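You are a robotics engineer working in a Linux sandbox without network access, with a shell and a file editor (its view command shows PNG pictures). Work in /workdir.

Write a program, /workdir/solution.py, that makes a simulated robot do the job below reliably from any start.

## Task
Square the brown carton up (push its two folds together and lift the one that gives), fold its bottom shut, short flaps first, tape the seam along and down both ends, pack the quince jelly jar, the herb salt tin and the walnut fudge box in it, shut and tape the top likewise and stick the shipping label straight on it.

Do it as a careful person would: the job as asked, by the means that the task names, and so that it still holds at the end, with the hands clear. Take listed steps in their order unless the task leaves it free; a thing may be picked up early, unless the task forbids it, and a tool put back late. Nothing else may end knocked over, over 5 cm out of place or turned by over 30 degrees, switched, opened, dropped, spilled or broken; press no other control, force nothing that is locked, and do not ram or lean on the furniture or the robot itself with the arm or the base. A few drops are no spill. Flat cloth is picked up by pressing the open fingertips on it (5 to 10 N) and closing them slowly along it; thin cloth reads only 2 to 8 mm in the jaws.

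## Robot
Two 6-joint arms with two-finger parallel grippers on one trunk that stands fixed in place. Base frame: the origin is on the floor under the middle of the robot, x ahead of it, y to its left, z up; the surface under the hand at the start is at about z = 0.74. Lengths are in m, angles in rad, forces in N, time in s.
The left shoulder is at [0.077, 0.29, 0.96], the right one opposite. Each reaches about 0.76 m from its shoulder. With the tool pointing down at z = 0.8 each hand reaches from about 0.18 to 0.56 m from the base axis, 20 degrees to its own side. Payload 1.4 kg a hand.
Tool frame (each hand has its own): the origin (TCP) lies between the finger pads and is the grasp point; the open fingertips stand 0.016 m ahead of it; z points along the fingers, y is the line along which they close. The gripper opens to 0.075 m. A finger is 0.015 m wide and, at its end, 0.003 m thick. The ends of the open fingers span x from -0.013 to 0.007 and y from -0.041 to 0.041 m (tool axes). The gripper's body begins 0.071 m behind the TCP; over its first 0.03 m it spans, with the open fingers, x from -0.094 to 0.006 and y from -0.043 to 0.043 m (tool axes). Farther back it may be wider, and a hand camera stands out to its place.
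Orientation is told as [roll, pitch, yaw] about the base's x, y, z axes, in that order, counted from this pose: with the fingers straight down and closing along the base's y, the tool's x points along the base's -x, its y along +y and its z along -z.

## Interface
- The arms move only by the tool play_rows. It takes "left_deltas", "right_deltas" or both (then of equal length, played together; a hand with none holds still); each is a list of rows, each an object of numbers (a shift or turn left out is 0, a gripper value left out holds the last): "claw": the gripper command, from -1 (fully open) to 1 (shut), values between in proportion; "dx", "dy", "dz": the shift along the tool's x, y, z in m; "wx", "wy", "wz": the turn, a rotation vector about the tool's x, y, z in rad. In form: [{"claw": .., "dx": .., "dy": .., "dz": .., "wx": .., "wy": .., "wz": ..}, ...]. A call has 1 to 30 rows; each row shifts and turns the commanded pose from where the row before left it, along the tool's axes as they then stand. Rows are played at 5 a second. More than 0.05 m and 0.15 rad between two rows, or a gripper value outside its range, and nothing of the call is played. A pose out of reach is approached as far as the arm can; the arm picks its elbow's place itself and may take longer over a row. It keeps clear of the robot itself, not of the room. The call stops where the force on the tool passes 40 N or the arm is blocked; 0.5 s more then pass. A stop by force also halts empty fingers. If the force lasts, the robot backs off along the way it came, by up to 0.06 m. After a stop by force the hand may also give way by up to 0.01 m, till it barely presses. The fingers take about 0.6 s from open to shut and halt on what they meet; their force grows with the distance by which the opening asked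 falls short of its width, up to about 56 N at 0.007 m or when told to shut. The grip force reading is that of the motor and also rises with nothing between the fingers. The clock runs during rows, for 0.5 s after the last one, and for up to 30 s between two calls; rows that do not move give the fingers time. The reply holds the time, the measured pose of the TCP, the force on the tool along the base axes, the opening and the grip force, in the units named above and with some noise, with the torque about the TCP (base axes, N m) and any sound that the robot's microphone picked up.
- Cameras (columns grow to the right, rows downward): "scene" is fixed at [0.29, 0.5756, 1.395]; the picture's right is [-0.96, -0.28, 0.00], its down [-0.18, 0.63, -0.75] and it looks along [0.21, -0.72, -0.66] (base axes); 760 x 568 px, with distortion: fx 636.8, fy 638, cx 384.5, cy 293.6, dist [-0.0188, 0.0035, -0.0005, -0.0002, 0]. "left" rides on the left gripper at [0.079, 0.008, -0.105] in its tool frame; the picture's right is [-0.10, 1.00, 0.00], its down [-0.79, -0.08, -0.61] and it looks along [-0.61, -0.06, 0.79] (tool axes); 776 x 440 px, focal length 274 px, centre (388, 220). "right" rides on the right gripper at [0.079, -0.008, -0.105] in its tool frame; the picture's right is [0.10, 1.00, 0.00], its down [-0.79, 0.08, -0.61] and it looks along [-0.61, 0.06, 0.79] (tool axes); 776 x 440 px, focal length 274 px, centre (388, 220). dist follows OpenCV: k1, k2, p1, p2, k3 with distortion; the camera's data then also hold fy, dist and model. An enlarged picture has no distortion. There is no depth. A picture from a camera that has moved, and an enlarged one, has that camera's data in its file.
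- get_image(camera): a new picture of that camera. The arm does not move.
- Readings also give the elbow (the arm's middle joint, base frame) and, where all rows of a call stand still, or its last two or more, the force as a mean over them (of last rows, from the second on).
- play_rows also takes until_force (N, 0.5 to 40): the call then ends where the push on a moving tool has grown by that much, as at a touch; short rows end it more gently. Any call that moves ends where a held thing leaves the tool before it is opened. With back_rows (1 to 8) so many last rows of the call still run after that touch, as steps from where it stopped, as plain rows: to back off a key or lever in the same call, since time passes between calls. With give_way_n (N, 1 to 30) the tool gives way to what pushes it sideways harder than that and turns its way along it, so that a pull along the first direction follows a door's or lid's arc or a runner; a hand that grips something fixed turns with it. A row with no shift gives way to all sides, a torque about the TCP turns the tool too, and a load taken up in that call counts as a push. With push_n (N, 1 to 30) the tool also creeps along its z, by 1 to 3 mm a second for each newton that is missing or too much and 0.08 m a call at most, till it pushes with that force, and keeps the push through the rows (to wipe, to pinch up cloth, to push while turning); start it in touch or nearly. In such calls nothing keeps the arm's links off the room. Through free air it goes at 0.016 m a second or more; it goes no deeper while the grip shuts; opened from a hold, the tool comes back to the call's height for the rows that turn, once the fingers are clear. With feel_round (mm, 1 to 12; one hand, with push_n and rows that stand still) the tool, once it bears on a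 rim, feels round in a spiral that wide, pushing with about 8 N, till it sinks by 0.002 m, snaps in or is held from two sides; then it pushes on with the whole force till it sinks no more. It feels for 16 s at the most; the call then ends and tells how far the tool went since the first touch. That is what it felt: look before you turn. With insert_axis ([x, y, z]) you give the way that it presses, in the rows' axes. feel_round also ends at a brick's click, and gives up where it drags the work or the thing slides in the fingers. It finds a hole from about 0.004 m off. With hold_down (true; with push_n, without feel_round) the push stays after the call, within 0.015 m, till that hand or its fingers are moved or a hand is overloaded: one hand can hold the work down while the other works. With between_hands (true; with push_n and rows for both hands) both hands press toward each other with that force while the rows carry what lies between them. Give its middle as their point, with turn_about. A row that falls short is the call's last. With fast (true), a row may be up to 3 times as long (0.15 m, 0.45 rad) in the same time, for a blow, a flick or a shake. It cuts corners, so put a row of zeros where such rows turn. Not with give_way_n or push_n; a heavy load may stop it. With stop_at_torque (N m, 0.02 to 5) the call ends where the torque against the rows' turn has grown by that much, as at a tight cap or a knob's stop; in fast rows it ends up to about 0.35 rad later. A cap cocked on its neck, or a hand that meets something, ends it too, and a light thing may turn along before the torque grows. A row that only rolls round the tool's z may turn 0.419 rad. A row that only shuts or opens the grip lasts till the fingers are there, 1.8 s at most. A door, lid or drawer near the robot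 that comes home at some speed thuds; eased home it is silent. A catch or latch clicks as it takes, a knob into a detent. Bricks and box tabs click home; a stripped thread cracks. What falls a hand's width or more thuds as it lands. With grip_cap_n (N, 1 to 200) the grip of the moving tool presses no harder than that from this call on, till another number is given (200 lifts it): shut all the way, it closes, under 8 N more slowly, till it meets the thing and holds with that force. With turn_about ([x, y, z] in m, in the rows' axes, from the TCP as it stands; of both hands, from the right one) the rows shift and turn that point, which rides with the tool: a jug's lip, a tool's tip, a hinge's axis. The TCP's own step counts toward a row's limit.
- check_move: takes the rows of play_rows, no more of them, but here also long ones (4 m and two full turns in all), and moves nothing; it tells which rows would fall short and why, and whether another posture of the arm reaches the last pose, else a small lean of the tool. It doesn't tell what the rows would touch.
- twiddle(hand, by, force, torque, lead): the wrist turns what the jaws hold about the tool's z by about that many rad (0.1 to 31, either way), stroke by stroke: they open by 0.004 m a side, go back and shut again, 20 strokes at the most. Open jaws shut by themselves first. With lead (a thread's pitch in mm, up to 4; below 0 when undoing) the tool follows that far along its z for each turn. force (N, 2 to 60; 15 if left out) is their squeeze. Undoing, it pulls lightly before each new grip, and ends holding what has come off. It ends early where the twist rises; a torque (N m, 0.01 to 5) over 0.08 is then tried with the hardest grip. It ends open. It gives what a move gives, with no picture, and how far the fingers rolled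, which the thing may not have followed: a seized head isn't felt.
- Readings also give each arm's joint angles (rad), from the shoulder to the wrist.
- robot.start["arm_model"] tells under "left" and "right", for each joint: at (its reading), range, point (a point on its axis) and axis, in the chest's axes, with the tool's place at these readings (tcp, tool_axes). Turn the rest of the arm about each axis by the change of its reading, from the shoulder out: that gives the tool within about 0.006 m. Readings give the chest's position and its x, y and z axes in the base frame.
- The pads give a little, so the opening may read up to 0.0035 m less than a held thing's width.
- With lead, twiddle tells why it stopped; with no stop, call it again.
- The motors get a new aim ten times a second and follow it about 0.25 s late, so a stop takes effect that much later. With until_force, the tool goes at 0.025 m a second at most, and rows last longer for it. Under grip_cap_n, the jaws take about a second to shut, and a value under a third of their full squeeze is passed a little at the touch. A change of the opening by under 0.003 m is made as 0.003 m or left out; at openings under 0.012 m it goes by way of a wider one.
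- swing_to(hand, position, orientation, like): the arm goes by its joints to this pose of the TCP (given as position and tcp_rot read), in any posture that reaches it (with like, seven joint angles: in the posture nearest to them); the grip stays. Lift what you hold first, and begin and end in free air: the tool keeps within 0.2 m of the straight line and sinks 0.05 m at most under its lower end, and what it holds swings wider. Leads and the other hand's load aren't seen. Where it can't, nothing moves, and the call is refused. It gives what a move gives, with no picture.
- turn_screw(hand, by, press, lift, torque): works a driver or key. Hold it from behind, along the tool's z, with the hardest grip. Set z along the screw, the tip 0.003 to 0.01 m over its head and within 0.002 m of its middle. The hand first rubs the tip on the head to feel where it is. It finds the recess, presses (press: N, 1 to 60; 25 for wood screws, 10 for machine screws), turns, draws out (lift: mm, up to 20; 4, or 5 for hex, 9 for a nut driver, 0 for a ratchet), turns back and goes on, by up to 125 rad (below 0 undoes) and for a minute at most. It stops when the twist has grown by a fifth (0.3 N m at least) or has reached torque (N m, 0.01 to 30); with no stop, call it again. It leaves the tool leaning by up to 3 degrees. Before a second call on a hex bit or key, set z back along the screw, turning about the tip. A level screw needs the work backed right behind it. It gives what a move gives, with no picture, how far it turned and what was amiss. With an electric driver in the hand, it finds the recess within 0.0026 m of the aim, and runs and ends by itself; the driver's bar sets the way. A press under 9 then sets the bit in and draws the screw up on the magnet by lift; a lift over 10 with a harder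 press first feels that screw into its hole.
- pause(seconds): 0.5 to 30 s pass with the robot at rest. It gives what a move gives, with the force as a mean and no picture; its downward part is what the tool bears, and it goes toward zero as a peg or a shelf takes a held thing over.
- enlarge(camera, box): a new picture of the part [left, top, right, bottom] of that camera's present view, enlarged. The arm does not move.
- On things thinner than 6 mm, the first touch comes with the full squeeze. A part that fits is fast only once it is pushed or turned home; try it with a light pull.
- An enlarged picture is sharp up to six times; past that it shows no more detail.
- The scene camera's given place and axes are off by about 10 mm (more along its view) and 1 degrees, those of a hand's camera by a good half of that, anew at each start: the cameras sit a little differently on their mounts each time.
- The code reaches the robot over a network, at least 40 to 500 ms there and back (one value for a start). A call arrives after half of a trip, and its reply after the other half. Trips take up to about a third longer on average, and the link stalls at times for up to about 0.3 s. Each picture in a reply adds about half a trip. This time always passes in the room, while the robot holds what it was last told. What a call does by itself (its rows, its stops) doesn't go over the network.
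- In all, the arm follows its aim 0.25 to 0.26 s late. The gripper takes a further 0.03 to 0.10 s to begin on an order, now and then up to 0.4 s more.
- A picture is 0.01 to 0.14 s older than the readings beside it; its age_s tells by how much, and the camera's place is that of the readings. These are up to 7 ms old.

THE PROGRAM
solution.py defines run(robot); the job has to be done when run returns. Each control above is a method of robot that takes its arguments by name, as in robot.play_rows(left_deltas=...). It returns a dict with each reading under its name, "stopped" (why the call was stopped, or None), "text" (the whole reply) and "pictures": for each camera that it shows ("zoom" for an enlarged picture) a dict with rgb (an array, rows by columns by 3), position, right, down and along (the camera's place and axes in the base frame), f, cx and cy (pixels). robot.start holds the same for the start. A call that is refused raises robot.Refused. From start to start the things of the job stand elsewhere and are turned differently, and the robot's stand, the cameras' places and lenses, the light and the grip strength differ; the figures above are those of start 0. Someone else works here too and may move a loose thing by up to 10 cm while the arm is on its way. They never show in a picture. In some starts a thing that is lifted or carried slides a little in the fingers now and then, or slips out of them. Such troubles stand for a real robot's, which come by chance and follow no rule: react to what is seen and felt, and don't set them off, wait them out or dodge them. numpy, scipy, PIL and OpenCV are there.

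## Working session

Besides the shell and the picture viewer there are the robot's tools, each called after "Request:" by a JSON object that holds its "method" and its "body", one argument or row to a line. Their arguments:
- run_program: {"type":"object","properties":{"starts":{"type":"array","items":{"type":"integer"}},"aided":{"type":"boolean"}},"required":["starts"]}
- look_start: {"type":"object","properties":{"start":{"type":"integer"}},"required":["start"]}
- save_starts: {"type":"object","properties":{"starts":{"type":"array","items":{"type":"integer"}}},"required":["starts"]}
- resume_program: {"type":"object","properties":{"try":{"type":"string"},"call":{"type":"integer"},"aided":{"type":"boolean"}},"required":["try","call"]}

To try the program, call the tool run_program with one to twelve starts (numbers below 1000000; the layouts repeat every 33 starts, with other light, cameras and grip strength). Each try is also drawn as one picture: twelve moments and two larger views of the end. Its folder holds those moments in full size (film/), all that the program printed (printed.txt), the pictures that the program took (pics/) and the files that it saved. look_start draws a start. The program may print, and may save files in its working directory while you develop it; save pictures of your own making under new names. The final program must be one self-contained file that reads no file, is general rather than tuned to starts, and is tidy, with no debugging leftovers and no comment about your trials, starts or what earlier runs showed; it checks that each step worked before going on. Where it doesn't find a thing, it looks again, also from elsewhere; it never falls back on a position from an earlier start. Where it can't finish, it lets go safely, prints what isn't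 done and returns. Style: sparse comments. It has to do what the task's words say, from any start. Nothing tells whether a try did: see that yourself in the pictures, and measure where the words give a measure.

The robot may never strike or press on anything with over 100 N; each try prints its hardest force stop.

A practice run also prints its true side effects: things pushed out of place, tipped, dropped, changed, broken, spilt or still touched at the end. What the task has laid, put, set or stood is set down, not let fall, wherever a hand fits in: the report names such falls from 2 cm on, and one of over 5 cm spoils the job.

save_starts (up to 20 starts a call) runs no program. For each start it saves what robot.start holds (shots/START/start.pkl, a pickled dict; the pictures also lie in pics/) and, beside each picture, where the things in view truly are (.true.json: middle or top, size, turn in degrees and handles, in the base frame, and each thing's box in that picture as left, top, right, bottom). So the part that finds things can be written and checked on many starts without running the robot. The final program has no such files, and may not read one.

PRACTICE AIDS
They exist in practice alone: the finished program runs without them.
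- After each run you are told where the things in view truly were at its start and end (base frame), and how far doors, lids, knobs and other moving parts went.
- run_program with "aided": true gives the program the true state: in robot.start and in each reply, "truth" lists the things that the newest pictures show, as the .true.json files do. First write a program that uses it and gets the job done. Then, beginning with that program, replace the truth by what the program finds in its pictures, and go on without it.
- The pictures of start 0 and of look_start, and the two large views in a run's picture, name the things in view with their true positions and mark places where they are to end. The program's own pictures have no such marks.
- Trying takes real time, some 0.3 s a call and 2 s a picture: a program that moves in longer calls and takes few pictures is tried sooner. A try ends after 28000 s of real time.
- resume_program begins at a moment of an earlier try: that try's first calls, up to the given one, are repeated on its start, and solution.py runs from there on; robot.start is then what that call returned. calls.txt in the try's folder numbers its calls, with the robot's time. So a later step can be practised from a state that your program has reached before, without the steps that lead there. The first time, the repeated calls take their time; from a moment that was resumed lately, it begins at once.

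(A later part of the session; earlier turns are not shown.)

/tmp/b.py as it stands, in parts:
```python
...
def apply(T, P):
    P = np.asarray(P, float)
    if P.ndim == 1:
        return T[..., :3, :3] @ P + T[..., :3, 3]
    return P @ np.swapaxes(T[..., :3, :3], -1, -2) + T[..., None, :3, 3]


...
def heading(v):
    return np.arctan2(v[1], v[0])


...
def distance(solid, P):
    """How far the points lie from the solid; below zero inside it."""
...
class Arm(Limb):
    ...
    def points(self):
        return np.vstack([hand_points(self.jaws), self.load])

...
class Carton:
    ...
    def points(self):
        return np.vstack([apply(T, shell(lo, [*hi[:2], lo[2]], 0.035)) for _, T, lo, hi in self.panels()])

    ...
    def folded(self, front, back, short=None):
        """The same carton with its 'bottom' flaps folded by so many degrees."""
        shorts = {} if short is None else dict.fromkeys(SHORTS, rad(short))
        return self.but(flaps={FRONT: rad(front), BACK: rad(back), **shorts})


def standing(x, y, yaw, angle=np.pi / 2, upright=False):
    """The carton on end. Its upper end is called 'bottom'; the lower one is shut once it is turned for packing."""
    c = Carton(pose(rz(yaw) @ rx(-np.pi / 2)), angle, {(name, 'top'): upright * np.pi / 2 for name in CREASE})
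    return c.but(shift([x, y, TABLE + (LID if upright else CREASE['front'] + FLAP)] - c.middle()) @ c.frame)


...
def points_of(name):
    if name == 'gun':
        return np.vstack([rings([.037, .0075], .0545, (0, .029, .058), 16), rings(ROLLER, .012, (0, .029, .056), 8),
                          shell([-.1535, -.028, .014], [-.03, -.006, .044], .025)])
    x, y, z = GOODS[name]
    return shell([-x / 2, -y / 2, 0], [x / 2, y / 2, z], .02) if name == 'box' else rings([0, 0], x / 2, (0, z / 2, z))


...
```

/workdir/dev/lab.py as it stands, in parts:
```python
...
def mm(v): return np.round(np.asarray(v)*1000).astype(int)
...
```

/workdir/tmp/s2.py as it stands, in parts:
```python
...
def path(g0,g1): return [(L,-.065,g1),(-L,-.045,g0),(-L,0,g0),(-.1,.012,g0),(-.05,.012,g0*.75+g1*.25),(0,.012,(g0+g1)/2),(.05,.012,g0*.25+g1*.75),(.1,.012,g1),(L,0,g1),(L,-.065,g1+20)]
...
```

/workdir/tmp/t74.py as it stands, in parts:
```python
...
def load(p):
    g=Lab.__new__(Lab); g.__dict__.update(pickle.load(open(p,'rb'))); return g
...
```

View /workdir/tmp/m2.png

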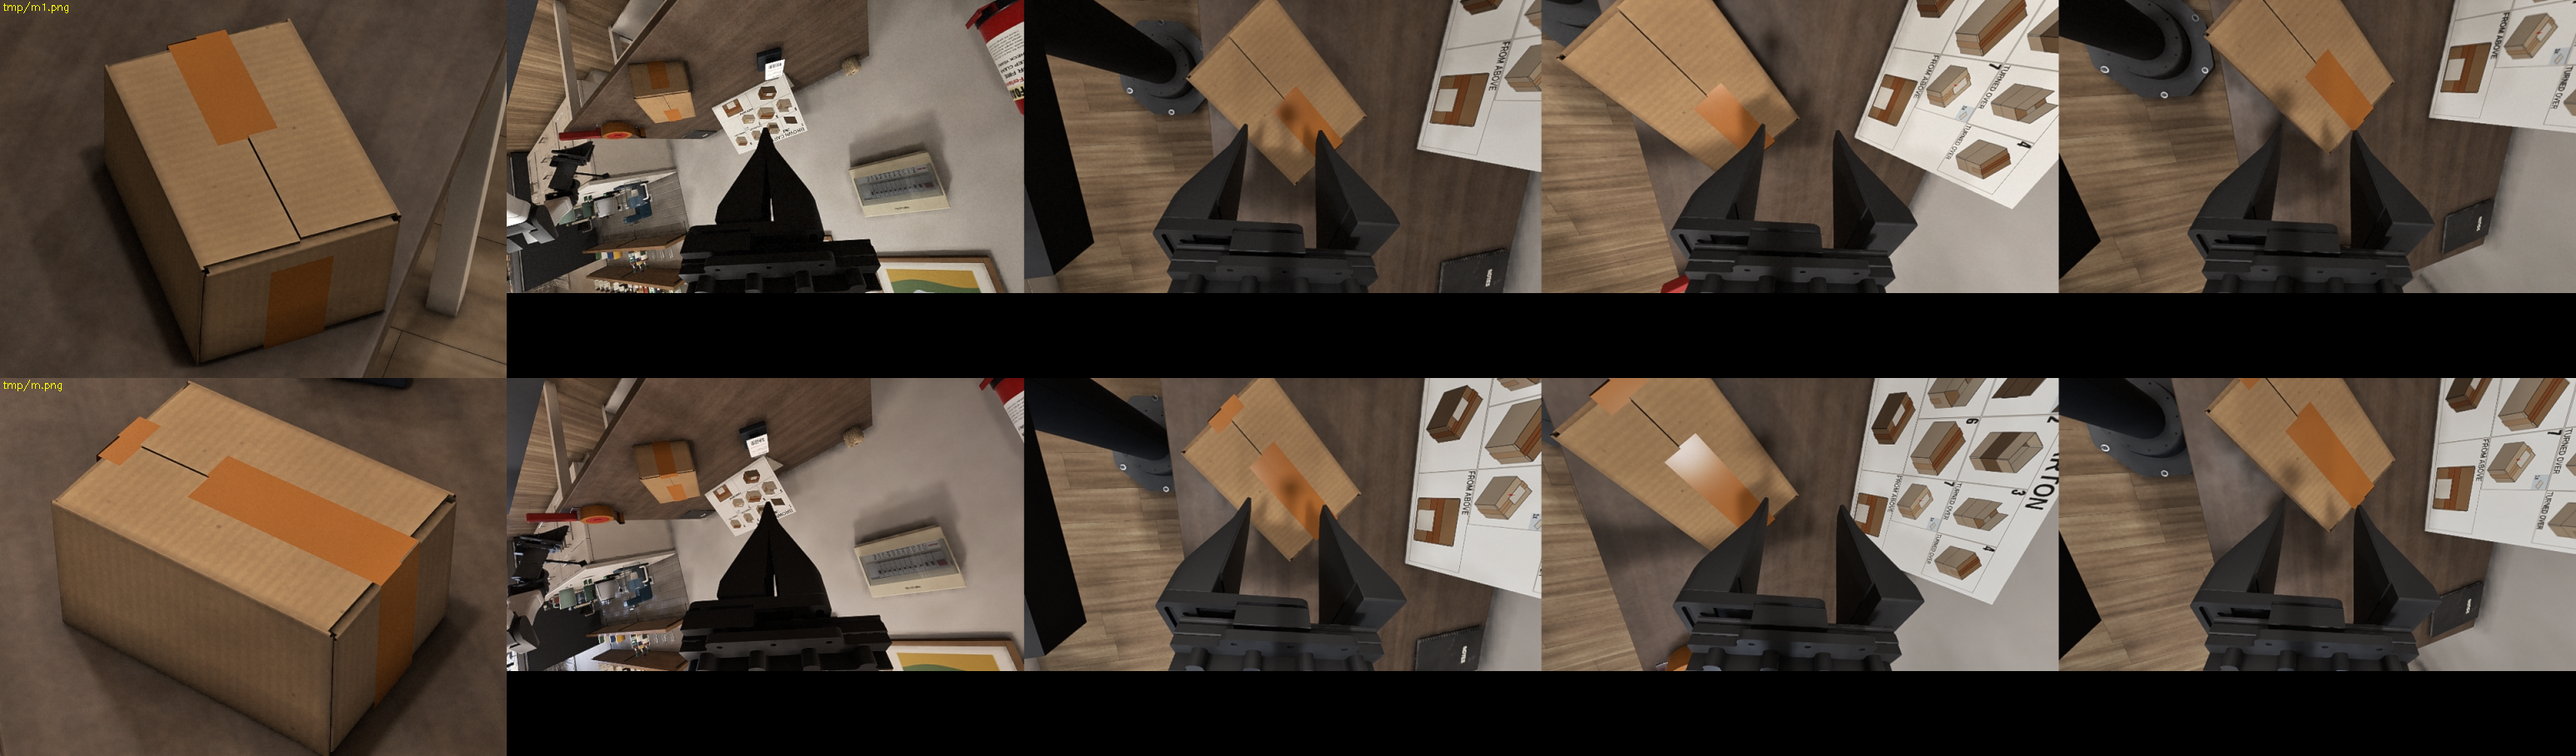

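```bash
cd /workdir && cat > tmp/t76.py <<'EOF'
import re,glob,sys,numpy as np
rows=[]
for pat in sys.argv[1:]:
  for f in sorted(glob.glob(f'/workdir/runs/{pat}/log.txt')):
    cur=None; pick=''
    for l in open(f):
        if 'pick_up gun' in l: pick=l.split('gun at')[1].strip()
        if l.startswith('MARK ready'): cur={'n':f.split('/')[3][:3]+'_'+f.split('/')[3][9:]+' '+l.split()[1][-1],'pick':pick,'snap':''}; rows.append(cur)
        m=re.match(r'\s+(\d+) \[(.*?)\] at \[(.*?)\] w \S+ F \[(.*?)\]',l)
        if m and cur is not None:
            leg=tuple(float(v) for v in m[2].split()); cur[(leg[0],leg[1],leg[3],leg[4])]=([int(v) for v in m[3].split()],[float(v) for v in m[4].split()]); cur['last']=leg
        if cur is not None and 'heard' in l and 'snap' in l and cur.get('last',(0,0))[1]>-30: cur['snap']='SNAP'
keys=[(-120.5,-35,5.5,.8),(-97,12,.5,-6),(0,12,.5,-6),(50,12,.5,-6),(98,12,.5,-6),(120.5,-33,-5.5,-.8)]
for r in rows:
    if all(k in r for k in keys):
        print(r['n'],' | '.join('%4d %3d %3d %2d'%(*r[k][0],r[k][1][2]) for k in keys),r['snap'],r['pick'][:48])
EOF
python tmp/t76.py '099_*' '098_*'
```

```text
099_181 0 -129  -4 -27 -8 |  -89   0  11  1 |    6  -5  14  4 |   51  -8  16  4 |   98  -6  16  0 |  112   5 -29 -1  [ 357 -658] moved [-5  0] err [-2.6  0.9] 0.3 ti
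099_181 1 -123  -6 -27 -7 |  -88   1  11  3 |    5  -4  11  3 |   50  -7  13  3 |   98  -6  13  1 |  116   3 -32 -2  [ 360 -660] moved [1 0] err [-2.3  1.2] 0.3 tilt
099_200 0 -121  -1 -32 -8 |  -85   2  11  3 |   10  -1   9  4 |   56  -2  10  4 |  103  -2   9 -1 |  120   3 -30  0  [ 355 -663] moved [-4 -5] err [ 5.9 -1.8] 0.5 ti
099_200 1 -120  -2 -33 -8 |  -88  -1  12  4 |    3  -1  10  3 |   52  -2  10  4 |   98   0  10  0 |  118   3 -33  0  [ 355 -666] moved [ 1 -2] err [ 6.8 -3. ] 1.0 ti
099_204 0 -127   0 -31 -7 |  -87   0  14  4 |    4  -7  15  4 |   48  -8  16  4 |   98  -6  16  0 |  118   2 -34 -1  [ 354 -660] moved [-11  -5] err [ 3.3 -1.9] 1.1 
099_204 1 -125  -4 -32 -8 |  -90  -4  14  3 |    2  -6  15  2 |   51  -9  16  4 |   97  -7  16  3 |  118   5 -35 -1  [ 356 -664] moved [-1 -2] err [ 3.5 -2.2] 0.5 ti
099_217 0 -127  -3 -30 -7 |  -89  -5  17  5 |    5  -7  16  3 |   52  -8  17  4 |   99  -8  17  1 |  119   3 -33 -2  [ 377 -660] moved [-7  0] err [ 6.8 -0.9] 0.5 ti
099_217 1 -126  -5 -31 -8 |  -89  -2  12  3 |    6  -5  12  2 |   53  -6  13  3 |  101  -6  12  0 |  115   6 -32 -1  [ 384 -662] moved [0 0] err [ 6.5 -0.2] 1.7 tilt
099_218 0 -128  -2 -30 -8 |  -88   1  12  4 |    8  -3  12  3 |   53  -5  13  4 |  100  -4  13  0 |  111   9 -29 -1  [ 374 -659] moved [-7 -1] err [-0.2 -1.2] 0.7 ti
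099_218 1 -127  -5 -30 -8 |  -89  -2  13  3 |    3  -5  12  2 |   49  -7  13  3 |   95  -4  13  1 |  115   4 -32 -2  [ 384 -659] moved [ 0 -2] err [-0.2 -1. ] 0.2 ti
099_219 0 -131  -3 -27 -7 |  -89  -4  15  2 |    4 -10  18  4 |   48 -12  20  4 |   97  -9  20  1 |  116   1 -32 -3  [ 292 -520] moved [-10  -4] err [-3.2 -1.3] 0.5 
099_219 1 -130  -6 -27 -7 |  -90  -4  16  4 |    3  -7  18  3 |   49 -11  19  5 |   97  -9  19  2 |  115   4 -32 -1  [ 294 -527] moved [-1 -3] err [-4.  -1.1] 1.1 ti
099_220 0 -132  -4 -29 -8 |  -90  -4  16  4 |    1 -11  20  4 |   46 -13  23  4 |   95  -9  22  0 |  118   2 -33 -1  [ 355 -661] moved [-4  0] err [ 3.2 -2.9] 0.8 ti
099_220 1 -130  -4 -30 -8 |  -95  -9  24  6 |   -3 -10  26  4 |   43 -12  28  6 |   92 -10  27  2 |  122   2 -34 -1 SNAP [ 357 -671] moved [-1 -1] err [ 3.2 -2.2] 0.8 ti
099_220 1 -131  -5 -27 -6 |  -88  -5  17  3 |    4  -9  21  3 |   48 -13  24  5 |   96  -9  23  2 |  119   4 -32 -1  [ 365 -679] moved [-1 -1] err [ 3.1 -2.8] 1.6 ti
099_221 0 -128  -5 -29 -6 |  -90  -4  16  4 |    4  -9  16  3 |   53 -11  18  5 |  100  -9  18  2 |  118   3 -33 -1  [ 444 -649] moved [ 0 -2] err [ 1.4 -2. ] 0.9 ti
099_221 1 -126  -6 -30 -9 | -100  -9  21  4 |   -2  -6  20  4 |   46 -11  21  4 |   93  -8  20  1 |  120   2 -35 -1 SNAP [ 448 -652] moved [0 0] err [ 0.4 -1.7] 1.2 tilt
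099_221 1 -125  -6 -30 -8 |  -90  -7  17  4 |    5  -6  17  3 |   53 -10  17  4 |   99  -8  17  1 |  120   3 -32 -1  [ 458 -659] moved [ 0 -1] err [ 1.2 -1.6] 0.5 ti
099_224 0 -126  -2 -31 -8 |  -88  -3  13  4 |    4  -7  15  4 |   49  -8  16  4 |  101  -8  16  0 |  118   2 -32 -1  [ 374 -660] moved [-4  0] err [ 4.3 -1.8] 0.6 ti
099_224 1 -123  -4 -31 -7 |  -86  -5  14  4 |    5  -6  14  3 |   53  -8  15  5 |   99  -6  14  0 |  119   4 -33 -1  [ 384 -666] moved [-1 -1] err [ 4.7 -1.8] 0.5 ti
099_225 0 -122  -2 -32 -8 |  -88  -1  13  3 |    8  -4  13  4 |   56  -5  14  4 |  100  -5  14 -1 |  122  -2 -31 -1  [ 377 -660] moved [-2  1] err [-1.8 -0.5] 1.0 ti
099_225 1 -121  -3 -30 -6 |  -90  -3  14  5 |    6  -3  15  3 |   52  -6  16  5 |   98  -5  15  1 |  121   2 -32  0  [ 377 -660] moved [ 0 -1] err [-2.3 -1.4] 1.1 ti
099_226 0 -128  -4 -29 -8 |  -89  -2  13  4 |    9  -7  14  5 |   52  -7  16  4 |  105  -7  15  0 |  118   2 -31 -1  [ 372 -659] moved [-5  0] err [ 0.5 -1.5] 0.6 ti
098_175 0 -127  -3 -32 -9 |  -86   1  10  2 |    8  -4  11  4 |   55  -6  13  4 |  109  -8   9 -5 |  117   4 -31  0  [ 354 -665] moved [-7 -5] err [-1.6 -1.9] 0.6 ti
098_175 1 -126  -8 -28 -7 |  -89  -3  11  3 |    6  -7  13  3 |   52  -9  15  4 |  112  -5   1 -3 |  114   5 -31 -1  [ 356 -670] moved [ 0 -3] err [-2.6 -2.3] -0.2 t
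098_176 0 -125  -4 -30 -8 |  -90  -1  12  4 |    6  -4  12  3 |   50  -6  14  4 |   94  -3  13 -1 |  117   0 -32 -2  [ 297 -599] moved [-5  0] err [ 1.8 -1.7] 1.2 ti
098_176 1 -125  -6 -30 -8 |  -87  -2  13  5 |    5  -5  13  3 |   51  -7  16  5 |   95  -5  15  3 |  118   0 -33 -1  [ 297 -609] moved [ 0 -2] err [ 1.6 -1.2] 0.5 ti
098_181 0 -125  -3 -30 -8 |  -88   0  10  3 |    6  -4  11  3 |   53  -5  13  3 |  101  -5  13 -2 |  116   3 -30 -1  [ 358 -662] moved [-3 -2] err [-2.3 -0.3] -0.1 t
098_181 0 -126  -4 -28 -7 |  -88   0  11  2 |    8  -4  12  4 |   51  -7  14  4 |  101  -5  13 -1 |  113   7 -30 -1  [ 360 -664] moved [ 1 -1] err [-2.4  0.1] 0.3 ti
098_181 0 -123  -3 -31 -7 |  -88  -1  11  4 |    7  -4  10  2 |   55  -5  12  3 |   99  -5  12  2 |  117   4 -32 -1  [ 363 -666] moved [ 1 -1] err [-2.8 -0.5] 0.7 ti
098_181 0 -125  -2 -30 -8 |  -88  -1  12  5 |    8  -5  12  4 |   55  -5  13  3 |  101  -6  14  3 |  118   5 -32 -2  [ 366 -666] moved [0 0] err [-3.6  0.2] 0.5 tilt
098_181 1 -124  -5 -29 -7 |  -86   0  11  3 |    9  -3  12  2 |   53  -5  14  3 |  101  -3  14  0 |  116   5 -29 -1  [ 368 -668] moved [-1 -1] err [-3.3 -0.3] 0.2 ti
098_200 0 -124  -2 -31 -8 |  -87   0  12  5 |    6  -4  10  3 |   52  -6  11  5 |  101  -5  11 -1 |  117   3 -32 -2  [ 354 -660] moved [-6 -4] err [ 5.  -0.5] 0.8 ti
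098_201 0 -124  -1 -30 -8 |  -86   1  11  4 |    6  -4  13  4 |   51  -6  14  4 |  101  -4  14  0 |  118   6 -30 -2  [ 353 -660] moved [-4  0] err [1.1 0.3] 1.3 tilt
098_201 1 -121  -4 -30 -7 |  -87   1  11  3 |    7  -5  10  2 |   50  -7  12  4 |   99  -5  12  1 |  119   2 -32  0  [ 354 -663] moved [-1 -1] err [0.7 0.5] 1.0 tilt
098_205 0 -124  -4 -29 -7 |  -86   1  11  3 |    9  -2  11  3 |   54  -4  12  3 |  116  -7   3 -5 |  118   3 -31 -2  [ 355 -656] moved [-3  1] err [-2.1 -1.1] 0.8 ti
098_205 1 -124  -5 -29 -7 |  -86  -2  11  4 |    7  -4  12  3 |   50  -7  13  4 |  100  -7  13  1 |  117   5 -33 -1  [ 355 -653] moved [-1 -2] err [-1.6 -1.4] 0.3 ti
098_207 0 -124  -5 -28 -8 |  -87  -1  12  4 |    6  -7  14  3 |   51  -9  16  5 |   96  -5  15  0 |  119  -2 -31 -2  [ 357 -659] moved [-7  1] err [ 2.3 -2.3] 0.9 ti
098_207 1 -124  -5 -30 -8 |  -87  -1  13  4 |    6  -6  14  3 |   52  -9  17  5 |   98  -6  17  3 |  119   2 -31  0  [ 359 -663] moved [ 0 -1] err [ 2.3 -2.4] 0.9 ti
098_211 0 -124  -4 -32 -7 |  -86  -3  12  4 |    7  -4  12  4 |   56  -6  13  4 |  104  -5  13 -1 |  120   3 -34 -1  [ 356 -662] moved [-3 -1] err [-2.2 -1.1] 0.4 ti
098_211 1 -121  -3 -32 -8 |  -87  -4  13  4 |    7  -4  12  3 |   57  -7  13  4 |  101  -4  12  1 |  119   6 -32 -1  [ 354 -659] moved [ 0 -1] err [-2.  -1.3] -0.2 t
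098_212 0 -127  -2 -30 -8 |  -87  -3  15  4 |    8  -8  15  4 |   51  -9  16  4 |   99  -6  16  0 |  118   4 -33 -1  [ 351 -661] moved [-8 -1] err [ 2.6 -2.3] 1.4 ti
098_212 1 -127  -5 -29 -8 |  -87  -5  16  3 |    3  -5  16  3 |   48 -10  17  5 |   99  -5  16  1 |  117   4 -34 -1  [ 353 -661] moved [-1 -2] err [ 3.  -1.7] 1.5 ti
098_217 0 -120  -3 -32 -8 |  -86   2  10  3 |    9  -2   8  3 |   54  -3   9  4 |  105  -3   8 -1 |   70  39   7  3 SNAP [ 357 -664] moved [-5 -6] err [ 6.2 -2.8] 0.6 ti
098_217 0 -123  -3 -31 -7 |  -89   0  13  6 |    7  -4  12  3 |   52  -5  12  5 |   98  -4  12 -1 |  115   4 -32 -2  [ 356 -659] moved [-9 -2] err [ 6.  -1.6] 0.8 ti
098_217 1 -123  -4 -32 -7 |  -89  -4  13  2 |    6  -4  12  3 |   52  -8  13  4 |  100  -6  12 -1 |  116   4 -33 -1  [ 362 -663] moved [0 0] err [ 6.  -1.4] 1.3 tilt
```

```bash
cd /workdir && cat tmp/dall.py; sed -n 1,141p dev/lab.py | cut -c1-260
```

```text
"""dry runs over layouts: python tmp/dall.py steps(comma) layouts..."""
import sys,os; os.environ['DRY']='1'; os.environ['OMP_NUM_THREADS']='1'; os.environ['OPENBLAS_NUM_THREADS']='1'; sys.path.insert(0,'/workdir/dev')
import io,contextlib,multiprocessing,traceback
from dry import Dummy
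from lab import *
import lab
OPT['quiet']=True
def spy(name,f):
    o=getattr(lab,name)
    def w(*a,**k):
        r=o(*a,**k); t=f(r,*a)
        if t: print(' ',t)
        return r
    setattr(lab,name,w)
spy('slide_flat',lambda r,g,D:f"slide{mm(D[:2,3]-g.c0[:2,3])}{deg(wrap(heading(D[:3,0])-heading(g.c0[:3,0]))):.0f}")
spy('flat_goal',lambda r,g:setattr(g,'c0',g.carton.frame))
spy('put_down',lambda r,g,h,G:f"{g.cur}{mm(G[:2,3])}"+(f"{deg(heading(G[:3,0])):.0f}" if g.cur=='gun' else '') if caller(3)!='lay_strip' and caller(3)!='return_gun' else 0)
def one(n):
    f=io.StringIO(); t=time.time(); d=Dummy(n)
    with contextlib.redirect_stdout(f):
        try: start(d,eval(sys.argv[1]))
        except Exception: print('EXC',traceback.format_exc()[-400:])
    L=[]
    for l in f.getvalue().split('\n'):
        l=l.strip().split(' z=')[0]
        if l and l not in L and not any(k in l for k in os.environ.get('SKIP','zzz').split(',')): L.append(l)
    return f'{n} ({time.time()-t:.0f}s,{d.t:.0f}s): '+'; '.join(L)
with multiprocessing.Pool(2) as p:
    for r in p.imap(one,list(map(int,sys.argv[2:])) or range(33)): print(r[:420],flush=True)
"""Development harness: loads src/*.py, adds truth-based looking, marks and prints."""
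import os, sys, glob, pickle, time
for _f in sorted(glob.glob('/workdir/src/[a-z]_*.py')): exec(compile(open(_f).read(), _f, 'exec'))
np.set_printoptions(precision=3, suppress=True, linewidth=220)
DRY = bool(os.environ.get('DRY')); deg = np.degrees
def mm(v): return np.round(np.asarray(v)*1000).astype(int)
def true_carton(things):
    """Carton from one picture's truth."""
    t = {x['name'].replace('brown carton ', ''): x for x in things}
    w = [v['now'] if 'back' not in k else 180-v['now'] for k, v in t.items() if k.endswith('wall')]
    if not w: return None
    c = Carton(np.eye(4), rad(w[0])); P = []; Q = []; A = []; B = []
    for k, v in t.items():
        s = k.split()
        if k == 'brown carton': P.append(EZ*CARD/2); Q.append(v['centre'])
        elif s[-1] == 'wall':
            W, L = c.wall(s[0]); P.append(apply(W, [L/2, 0, -CARD/2])); Q.append(v['centre']); A.append(-EY); B.append(v['axis'])
        elif s[-1] == 'flap':
            F = c.flap(s[0], s[1], 0); P.append(F[:3, 3]); Q.append(v['pivot']); A.append(F[:3, 0]); B.append(v['axis']); c.flaps[s[0], s[1]] = rad(v['now'])
    P, Q = np.array(P), np.array(Q); R = Rotation.align_vectors(np.r_[Q-Q.mean(0), np.array(B)*.07], np.r_[P-P.mean(0), np.array(A)*.07])[0].as_matrix()
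    c.frame = pose(R, Q.mean(0)-R@P.mean(0)); return c
def describe(c):
    R = c.frame[:3, :3]
    return (f"mid={mm(c.middle())} x={R[:,0].round(2)} y={R[:,1].round(2)} wall={deg(c.angle):.1f} " +
            ' '.join(f'{k[0][0]}{k[1][0]}={deg(a):.0f}' for k, a in sorted(c.flaps.items(), key=lambda a: a[0][::-1]) if abs(a) > .03))
def why(arm, H, stages, P, grace=0.):
    for F, S, *f in stages:
        q, m = arm.solve(F@H); lean = leaning(arm.hand, q, f[0])-q if f else 0.; d = {k: arm.clearance(q[None], P, {k: v}, grace, .03, lean)[0] for k, v in S.items()}; k = min(d, key=d.get)
        print(f'     p={mm((F@H)[:3,3])} z={(F@H)[:3,2].round(2)} q={q.round(2)} m={m:.2f} {k} {d[k]*1000:.0f}')
def canon(c, packed=None):
    """True carton relabelled so that its upper end is 'bottom' and x points to the left."""
    if abs(c.frame[2,1])<.7: return c
    M=c.middle(); R=c.frame[:3,:3]; fl=dict(c.flaps); ang=c.angle; sw={'front':'back','back':'front','left':'right','right':'left','top':'bottom','bottom':'top'}
    if R[2,1]>0: R=R@rx(np.pi); ang=np.pi-ang; fl={(sw[n] if n in('front','back') else n,sw[e]):a for (n,e),a in fl.items()}
    if R[1,0]<0: R=R@ry(np.pi); fl={(sw[n],e):a for (n,e),a in fl.items()}
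    n=Carton(pose(R),ang,fl); return n.but(shift(M-n.middle())@n.frame)

NAMES={'box':'walnut fudge box','jar':'quince jelly jar','tin':'herb salt tin','gun':'red tape gun','label':'shipping label'}
OPT=dict(cheat=False,debug=True,quiet=False,roller=1)
def _getstate(v): return {k:x for k,x in v.__dict__.items() if k!='colour'}
def _setstate(v,d):
    v.__dict__.update(d); red,green,blue=np.log(cv2.GaussianBlur(v.rgb.astype(np.float32),(0,0),.6)+4).transpose(2,0,1)
    v.colour=np.dstack([red-green,green-blue,(red+green+blue)/3]); v.colour[~v.free]=np.nan
View.__getstate__=_getstate; View.__setstate__=_setstate
def caller(k=2): return sys._getframe(k).f_code.co_name
def cdiff(c,t):
    d=logr(c.frame[:3,:3]@t.frame[:3,:3].T); fl=[f'{k[0][0]}{k[1][0]}{deg(c.flaps.get(k,0)-a):+.0f}' for k,a in t.flaps.items() if abs(c.flaps.get(k,0)-a)>.1]
    e=(c.middle()-t.middle())*1000; bad=np.linalg.norm(e)>6 or np.linalg.norm(d)>.06 or abs(c.angle-t.angle)>.08
    return f"err={e.round(1)} rot={deg(d).round(1)} wall{deg(c.angle-t.angle):+.1f} {' '.join(fl)}",bad
class Lab(Job):
    def __init__(s, robot):
        s.n=0; s.t=0; s.truth={}; s.tc=None; s.M=np.eye(4); s.fits=[]; s.take(robot.start); Job.__init__(s,robot)
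    def take(s,r):
        if r.get('truth') and not DRY:
            for t in r['truth']: s.truth[t['name']]=t
            s.tc=true_carton(r['truth']) or s.tc
    def true(s): return canon(s.tc.but(s.M@s.tc.frame))
    def true_place(s,name):
        t=s.truth[NAMES[name]]; return s.M@planar(*t['centre'][:2],rad(t['yaw']+90*(name=='label')))
    def call(s,name,**k):
        r=Job.call(s,name,**k); s.n+=1; s.take(r)
        if name=='play_rows' and not DRY:
            with open('joints.pkl','ab') as f:
                for h,a in s.arms.items():
                    if h+'_deltas' in k: q=ik(h,a.read)[0]; pickle.dump(dict(n=s.n,hand=h,cmd=ik(h,a.command)[0],read=q,aim=a.angles(a.aim),at=a.joints(),give=a.give(q,a.push),lag=a.lag,push=a.push,weight=a.weight,rows=len(k[h+'_deltas']),F=r[h+'_force'],who=c
        if any('out of reach' in k for k in r): print('  SHORT',s.n,caller(4),caller(5),[k for k in r if 'out of reach' in k][0][:150])
        if 'left_position' in r:
            s.r=r; s.t=r['time']; extra=[l for l in r['text'].split('\n') if l.strip() and not l.startswith(('time','left_','right_','chest','left joints','right joints','stops so far'))]
            if extra: print('  TEXT',s.n,' / '.join(extra)[:200])
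        return r
    def play(s,paths,jaws=None,pushes=None,**o):
        if DRY:
            out={}
            for h,p in paths.items():
                a=s[h]; q=a.angles(np.array(p[::2]+p[-1:])); P=np.vstack([hand_points(np.ravel((jaws or {}).get(h,a.jaws))[-1]),a.load])
                push=np.reshape((pushes or {}).get(h,a.push),(-1,3))[-1]; lean=np.zeros(q.shape); lean[-1]=a.give(q[-1],push)
                for k,v in s.solids(None if len(paths)==2 else h,['carton']).items():
                    if k not in('table','load') and (d:=a.clearance(q,P[:len(P)-len(a.load)*k.startswith('told')],{k:v},lean=lean).min())<.003 and not (k.split()[0] in NAMES and k.split()[0]==getattr(s,'cur',0)): out[h[0]+':'+k]=int(d*1000)
            if len(paths)==2:
                d=min(s['right'].clearance(s['right'].angles(paths['right'][min(i,len(paths['right'])-1)])[None],s['right'].points(),s['left'].solids(paths['left'][min(i,len(paths['left'])-1)],s['left'].jaws))[0] for i in range(0,max(map(len,paths.values())),2
                if d<.005: out['arms']=int(d*1000)
            f=sys._getframe(1)
            while f.f_code.co_name in('move','press','grip','settle','together','play'): f=f.f_back
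            if out: print('  CLOSE',f.f_code.co_name,f.f_lineno,out)
        Job.play(s,paths,jaws,pushes,**o)
        if DRY:
            for h,w in (jaws or {}).items():
                if np.ravel(w)[-1]==0:
                    f=sys._getframe(1); W=.002
                    while f:
                        if f.f_code.co_name=='pick_up': W=GRIPS[f.f_locals['name']][0]
                        f=f.f_back
                    s[h].width=s.robot.w[h]=W
    def survey(s):
        if not DRY:
            Job.survey(s); print('  found',*[f"{k} {mm((s.places[k]-s.true_place(k))[:2,3])}" for k in NAMES if NAMES[k] in s.truth],'table',mm(s.table[:2,3]),deg(heading(s.table[:3,0])).round(),s.width,len(s.things['others'])); return
        L=pickle.load(open('/workdir/dev/layouts.pkl','rb'))[s.robot.n]; s.believe(Carton(L['carton'],FLAT)); s.table,s.width,s.things['others']=L['table']
        for k in NAMES: s.note(k,L[k])
        R=np.random.default_rng(s.robot.n+100*int(os.environ.get('SEED',0)))
        for h in HANDS:
            if os.environ.get('SEED'):
                o=rad(np.clip(R.normal(size=6)*[.3,.3,.4,4,1.8,3.3],-7.5,7.5)); s[h].adjust(o,shift(fk(h,PLAIN)[:3,3]-fk(h,PLAIN+o)[:3,3]+R.normal(size=3)*.003))
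            s.robot.T[h]=s[h].read=ASIDE[h]; s[h].aim=s[h].tool(s[h].joints()); s[h].sync()
        if os.environ.get('SEED'): print('off',*[deg(s[h].offsets[3:5]).round().astype(int) for h in HANDS])
    def debug_cal(s,x,a,b):
        t=s.truth['brown carton']; s.M=planar(*x[-3:])@inv(planar(*t['centre'][:2],rad(t['yaw'])))
        print(f'  cal {np.median(abs(a)):.2f} {np.median(abs(b)):.2f}',*[f'{deg(y[:6]).round(1)} {mm(y[12:17])}' for y in np.split(x[:-3],2)],'flat',mm(x[-3:-1]),deg(x[-1]).round(),'off',mm(x[-3:-1]-t['centre'][:2]),(deg(x[-1])-t['yaw']).round(1))
    def see(s,name,hand,**k):
        s.cur=name
        if DRY:
            if k: s.visit(hand,s.places[name][:3,3]+EZ*.04,[.4,0,-1],.22)
            return s.places[name]
        s.truth.pop(NAMES[name],None); before=s.places[name]; s.seen=[]
        try: G=Job.see(s,name,hand,**k)
        finally: pickle.dump((s.seen,name,before,s.true_place(name) if NAMES[name] in s.truth else None),open(f'see_{s.n:03}.pkl','wb'))
        if NAMES[name] in s.truth:
            T=s.true_place(name); print(f'[{s.n} {s.t:.0f}s] {caller()} {name} at',mm(G[:2,3]),'moved',mm((G-before)[:2,3]),'err',((G-T)[:2,3]*1000).round(1),deg(wrap(heading(G[:3,0])-heading(T[:3,0]),SYMMETRY[name] or 1e-9)).round(1),'tilt',s.truth[NAMES[name
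        return G
    def view(s,*a,**k):
        if DRY: return None
        v=Job.view(s,*a,**k); s.seen=getattr(s,'seen',[])[-7:]+[v]; return v
    def debug_fit(s,views,guesses,radius,c,share,error):
        s.fits.append(f"{''.join(v.camera[0] for v in views)}:{share:.2f}/{error*1000:.1f}"); s.last=(views,guesses,radius)
    def see_carton(s,*guesses,**k):
        if DRY: s.believe(guesses[0]); return s.carton
        who=caller(3) if caller() in('review','confirm') else caller(); who+='?'*(caller()=='confirm')
        s.fits=[]
        try: c=Job.see_carton(s,*guesses,**k)
        except Failed:
            if not OPT['cheat']: raise
            c=guesses[0]
        finally: pickle.dump((*s.last,s.true()),open(f'fit_{s.n:03}.pkl','wb'))
        t=s.true(); text,bad=cdiff(c,t); print(f'[{s.n} {s.t:.0f}s]',who,describe(t),'|',text,*s.fits,'BAD'*int(bad))
        if bad and OPT['cheat']:
            g=min(guesses,key=lambda g:gap(g.frame,t.frame)[1]+abs(g.angle-t.angle)); s.believe(g.but(t.frame,t.angle if g.angle!=FLAT else None,{k:a for k,a in t.flaps.items() if g.flaps.get(k)!=np.pi/2}))
        return s.carton
    def debug(s,tag):
        if tag.startswith('HITCH'): print(f'[{s.n} {s.t:.0f}s]',tag); assert not DRY,tag
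        if DRY or not OPT['debug']: return
        s.call('get_image',camera='scene'); c=s.true(); F=c.lid() if abs(c.frame[2,1])>.7 else c.frame
        print(f'[{s.n} {s.t:.0f}s] ({tag})',describe(c),*[f"{h[0]}:{mm(apply(inv(F)@s[h].now(),s[h].point))} e={mm(F[:3,:3].T@(apply(s[h].now(),s[h].point)-apply(s[h].aim,s[h].point)))}" for h in HANDS])
```

```bash
cd /workdir && cat > tmp/t77.py <<'EOF'
import sys,os; os.environ['DRY']='1'; sys.path.insert(0,'/workdir/dev')
from lab import *
import __main__, lab
__main__.__dict__.update({k:v for k,v in lab.__dict__.items() if not k.startswith('__')})
L=pickle.load(open('/workdir/dev/layouts.pkl','rb'))
c=standing(*SPOT[True],upright=True).folded(90,90,90); P=c.points()
body=box(c.lid(),[-.1085,-.076,-.11],[.1085,.076,0])
for n in range(33):
    G=L[n]['gun']; d=distance(body,apply(G,points_of('gun'))).min()
    print(n,mm(G[:2,3]),deg(heading(G[:3,0])).round(),'clear',mm(d), 'table',mm(L[n]['table'][0][:2,3]),deg(heading(L[n]['table'][0][:3,0])).round())
EOF
python tmp/t77.py; sed -n 156,185p dev/lab.py | cut -c1-250
```

```text
0 [ 503 -435] 12.0 clear 40 table [ 339 -770] 0.0
1 [ 386 -400] 1.0 clear 43 table [ 230 -739] 0.0
2 [ 550 -515] 16.0 clear 129 table [ 245 -855] 0.0
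3 [ 464 -540] 0.0 clear 144 table [ 255 -839] 0.0
4 [ 452 -558] -2.0 clear 164 table [ 316 -898] 0.0
5 [ 552 -523] 23.0 clear 131 table [ 364 -858] 0.0
6 [ 499 -386] 0.0 clear 3 table [ 299 -686] 0.0
7 [ 451 -540] -1.0 clear 145 table [ 219 -831] 0.0
8 [ 462 -364] 0.0 clear -18 table [ 262 -664] 0.0
9 [ 448 -431] -2.0 clear 40 table [ 300 -773] 0.0
10 [ 379 -465] 0.0 clear 98 table [ 190 -813] 0.0
11 [ 445 -483] -1.0 clear 90 table [ 251 -819] 0.0
12 [ 435 -510] -3.0 clear 120 table [ 287 -829] 0.0
13 [ 465 -524] 9.0 clear 123 table [ 217 -812] 0.0
14 [ 456 -439] -15.0 clear 55 table [ 262 -746] 0.0
15 [ 466 -494] 0.0 clear 98 table [ 266 -794] 0.0
16 [ 503 -570] 0.0 clear 177 table [ 303 -870] 0.0
17 [ 504 -549] 0.0 clear 157 table [ 304 -849] 0.0
18 [ 427 -513] -1.0 clear 124 table [ 232 -885] 0.0
19 [ 520 -380] -2.0 clear 11 table [ 281 -733] 0.0
20 [ 486 -477] 4.0 clear 79 table [ 243 -769] 0.0
21 [ 456 -350] 11.0 clear -34 table [ 262 -686] 0.0
22 [ 536 -450] 5.0 clear 71 table [ 323 -791] 0.0
23 [ 552 -487] -1.0 clear 115 table [ 331 -780] 0.0
24 [ 295 -372] -51.0 clear 119 table [-128 -529] -43.0
25 [ 525 -452] 7.0 clear 65 table [ 292 -714] 0.0
26 [ 435 -429] 0.0 clear 39 table [ 235 -729] 0.0
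27 [ 524 -386] 1.0 clear 17 table [ 306 -689] 0.0
28 [ 458 -500] 3.0 clear 103 table [ 337 -783] 0.0
29 [ 527 -527] 5.0 clear 138 table [ 287 -853] 0.0
30 [ 543 -461] 18.0 clear 77 table [ 276 -827] 0.0
31 [ 443 -567] 5.0 clear 170 table [ 293 -862] 0.0
32 [ 502 -483] 3.0 clear 91 table [ 338 -841] 0.0
    def mark(s,name):
        if not DRY: pickle.dump({k:v for k,v in s.__dict__.items() if k not in('robot','seen','last','r')},open(f'mark_{name}.pkl','wb')); print('MARK',name,'call',s.n)
def describe(c):
    R=c.frame[:3,:3]
    return (f"{mm(c.middle())} yaw={deg(heading(R[:,0])):.0f} up={R[2,1]:.2f} wall={deg(c.angle):.1f} "+' '.join(f'{k[0][0]}{k[1][0]}={deg(a):.0f}' for k,a in sorted(c.flaps.items(),key=lambda a:a[0][::-1]) if abs(a)>.05 and not(k[1]=='top' and abs(a
_best_of=Limb.best_of
def best_of(arm,options,*a,**k):
    i,m=_best_of(arm,options,*a,**k); f=sys._getframe(1)
    if (f.f_code.co_name=='select' or (f.f_code.co_name=='choose' and f.f_locals['spread'] is None)) and m<(.45 if OPT["quiet"] else OPT.get("low",.5)):
        T=a[0][0][0]@(options[i] if np.ndim(options)==3 else options[0,i]); print(f"  low {arm.hand[0]} {f.f_locals['what']}: m={m:.2f} z={T[:3,2].round(2)}")
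        if m<OPT.get('why',.2) and np.ndim(options)==3 and not OPT['quiet']: why(arm,options[i],a[0],a[1],a[4] if len(a)>4 else 0.)
    return i,m
Limb.best_of=best_of
if DRY: short_of_flap=lambda *a:.004
def start(robot,steps,mark=None):
    if not DRY: sys.stdout=open('log.txt','w',buffering=1)
    if mark:
        g=Lab.__new__(Lab); g.__dict__.update(pickle.load(open(f'/workdir/runs/{mark}.pkl','rb'))); g.robot=robot
        if DRY: robot.T={h:g[h].command for h in HANDS}; robot.w={h:g[h].width for h in HANDS}
    else: g=Lab(robot)
    for k in steps:
        try:
            g.expect()
            if callable(k): k(g)
            else: STEPS[k][1](g); g.mark(f's{k}')
        except Failed as e:
            print('FAILED',k,e)
            if DRY and not OPT['quiet']: raise
            break
    return g
```

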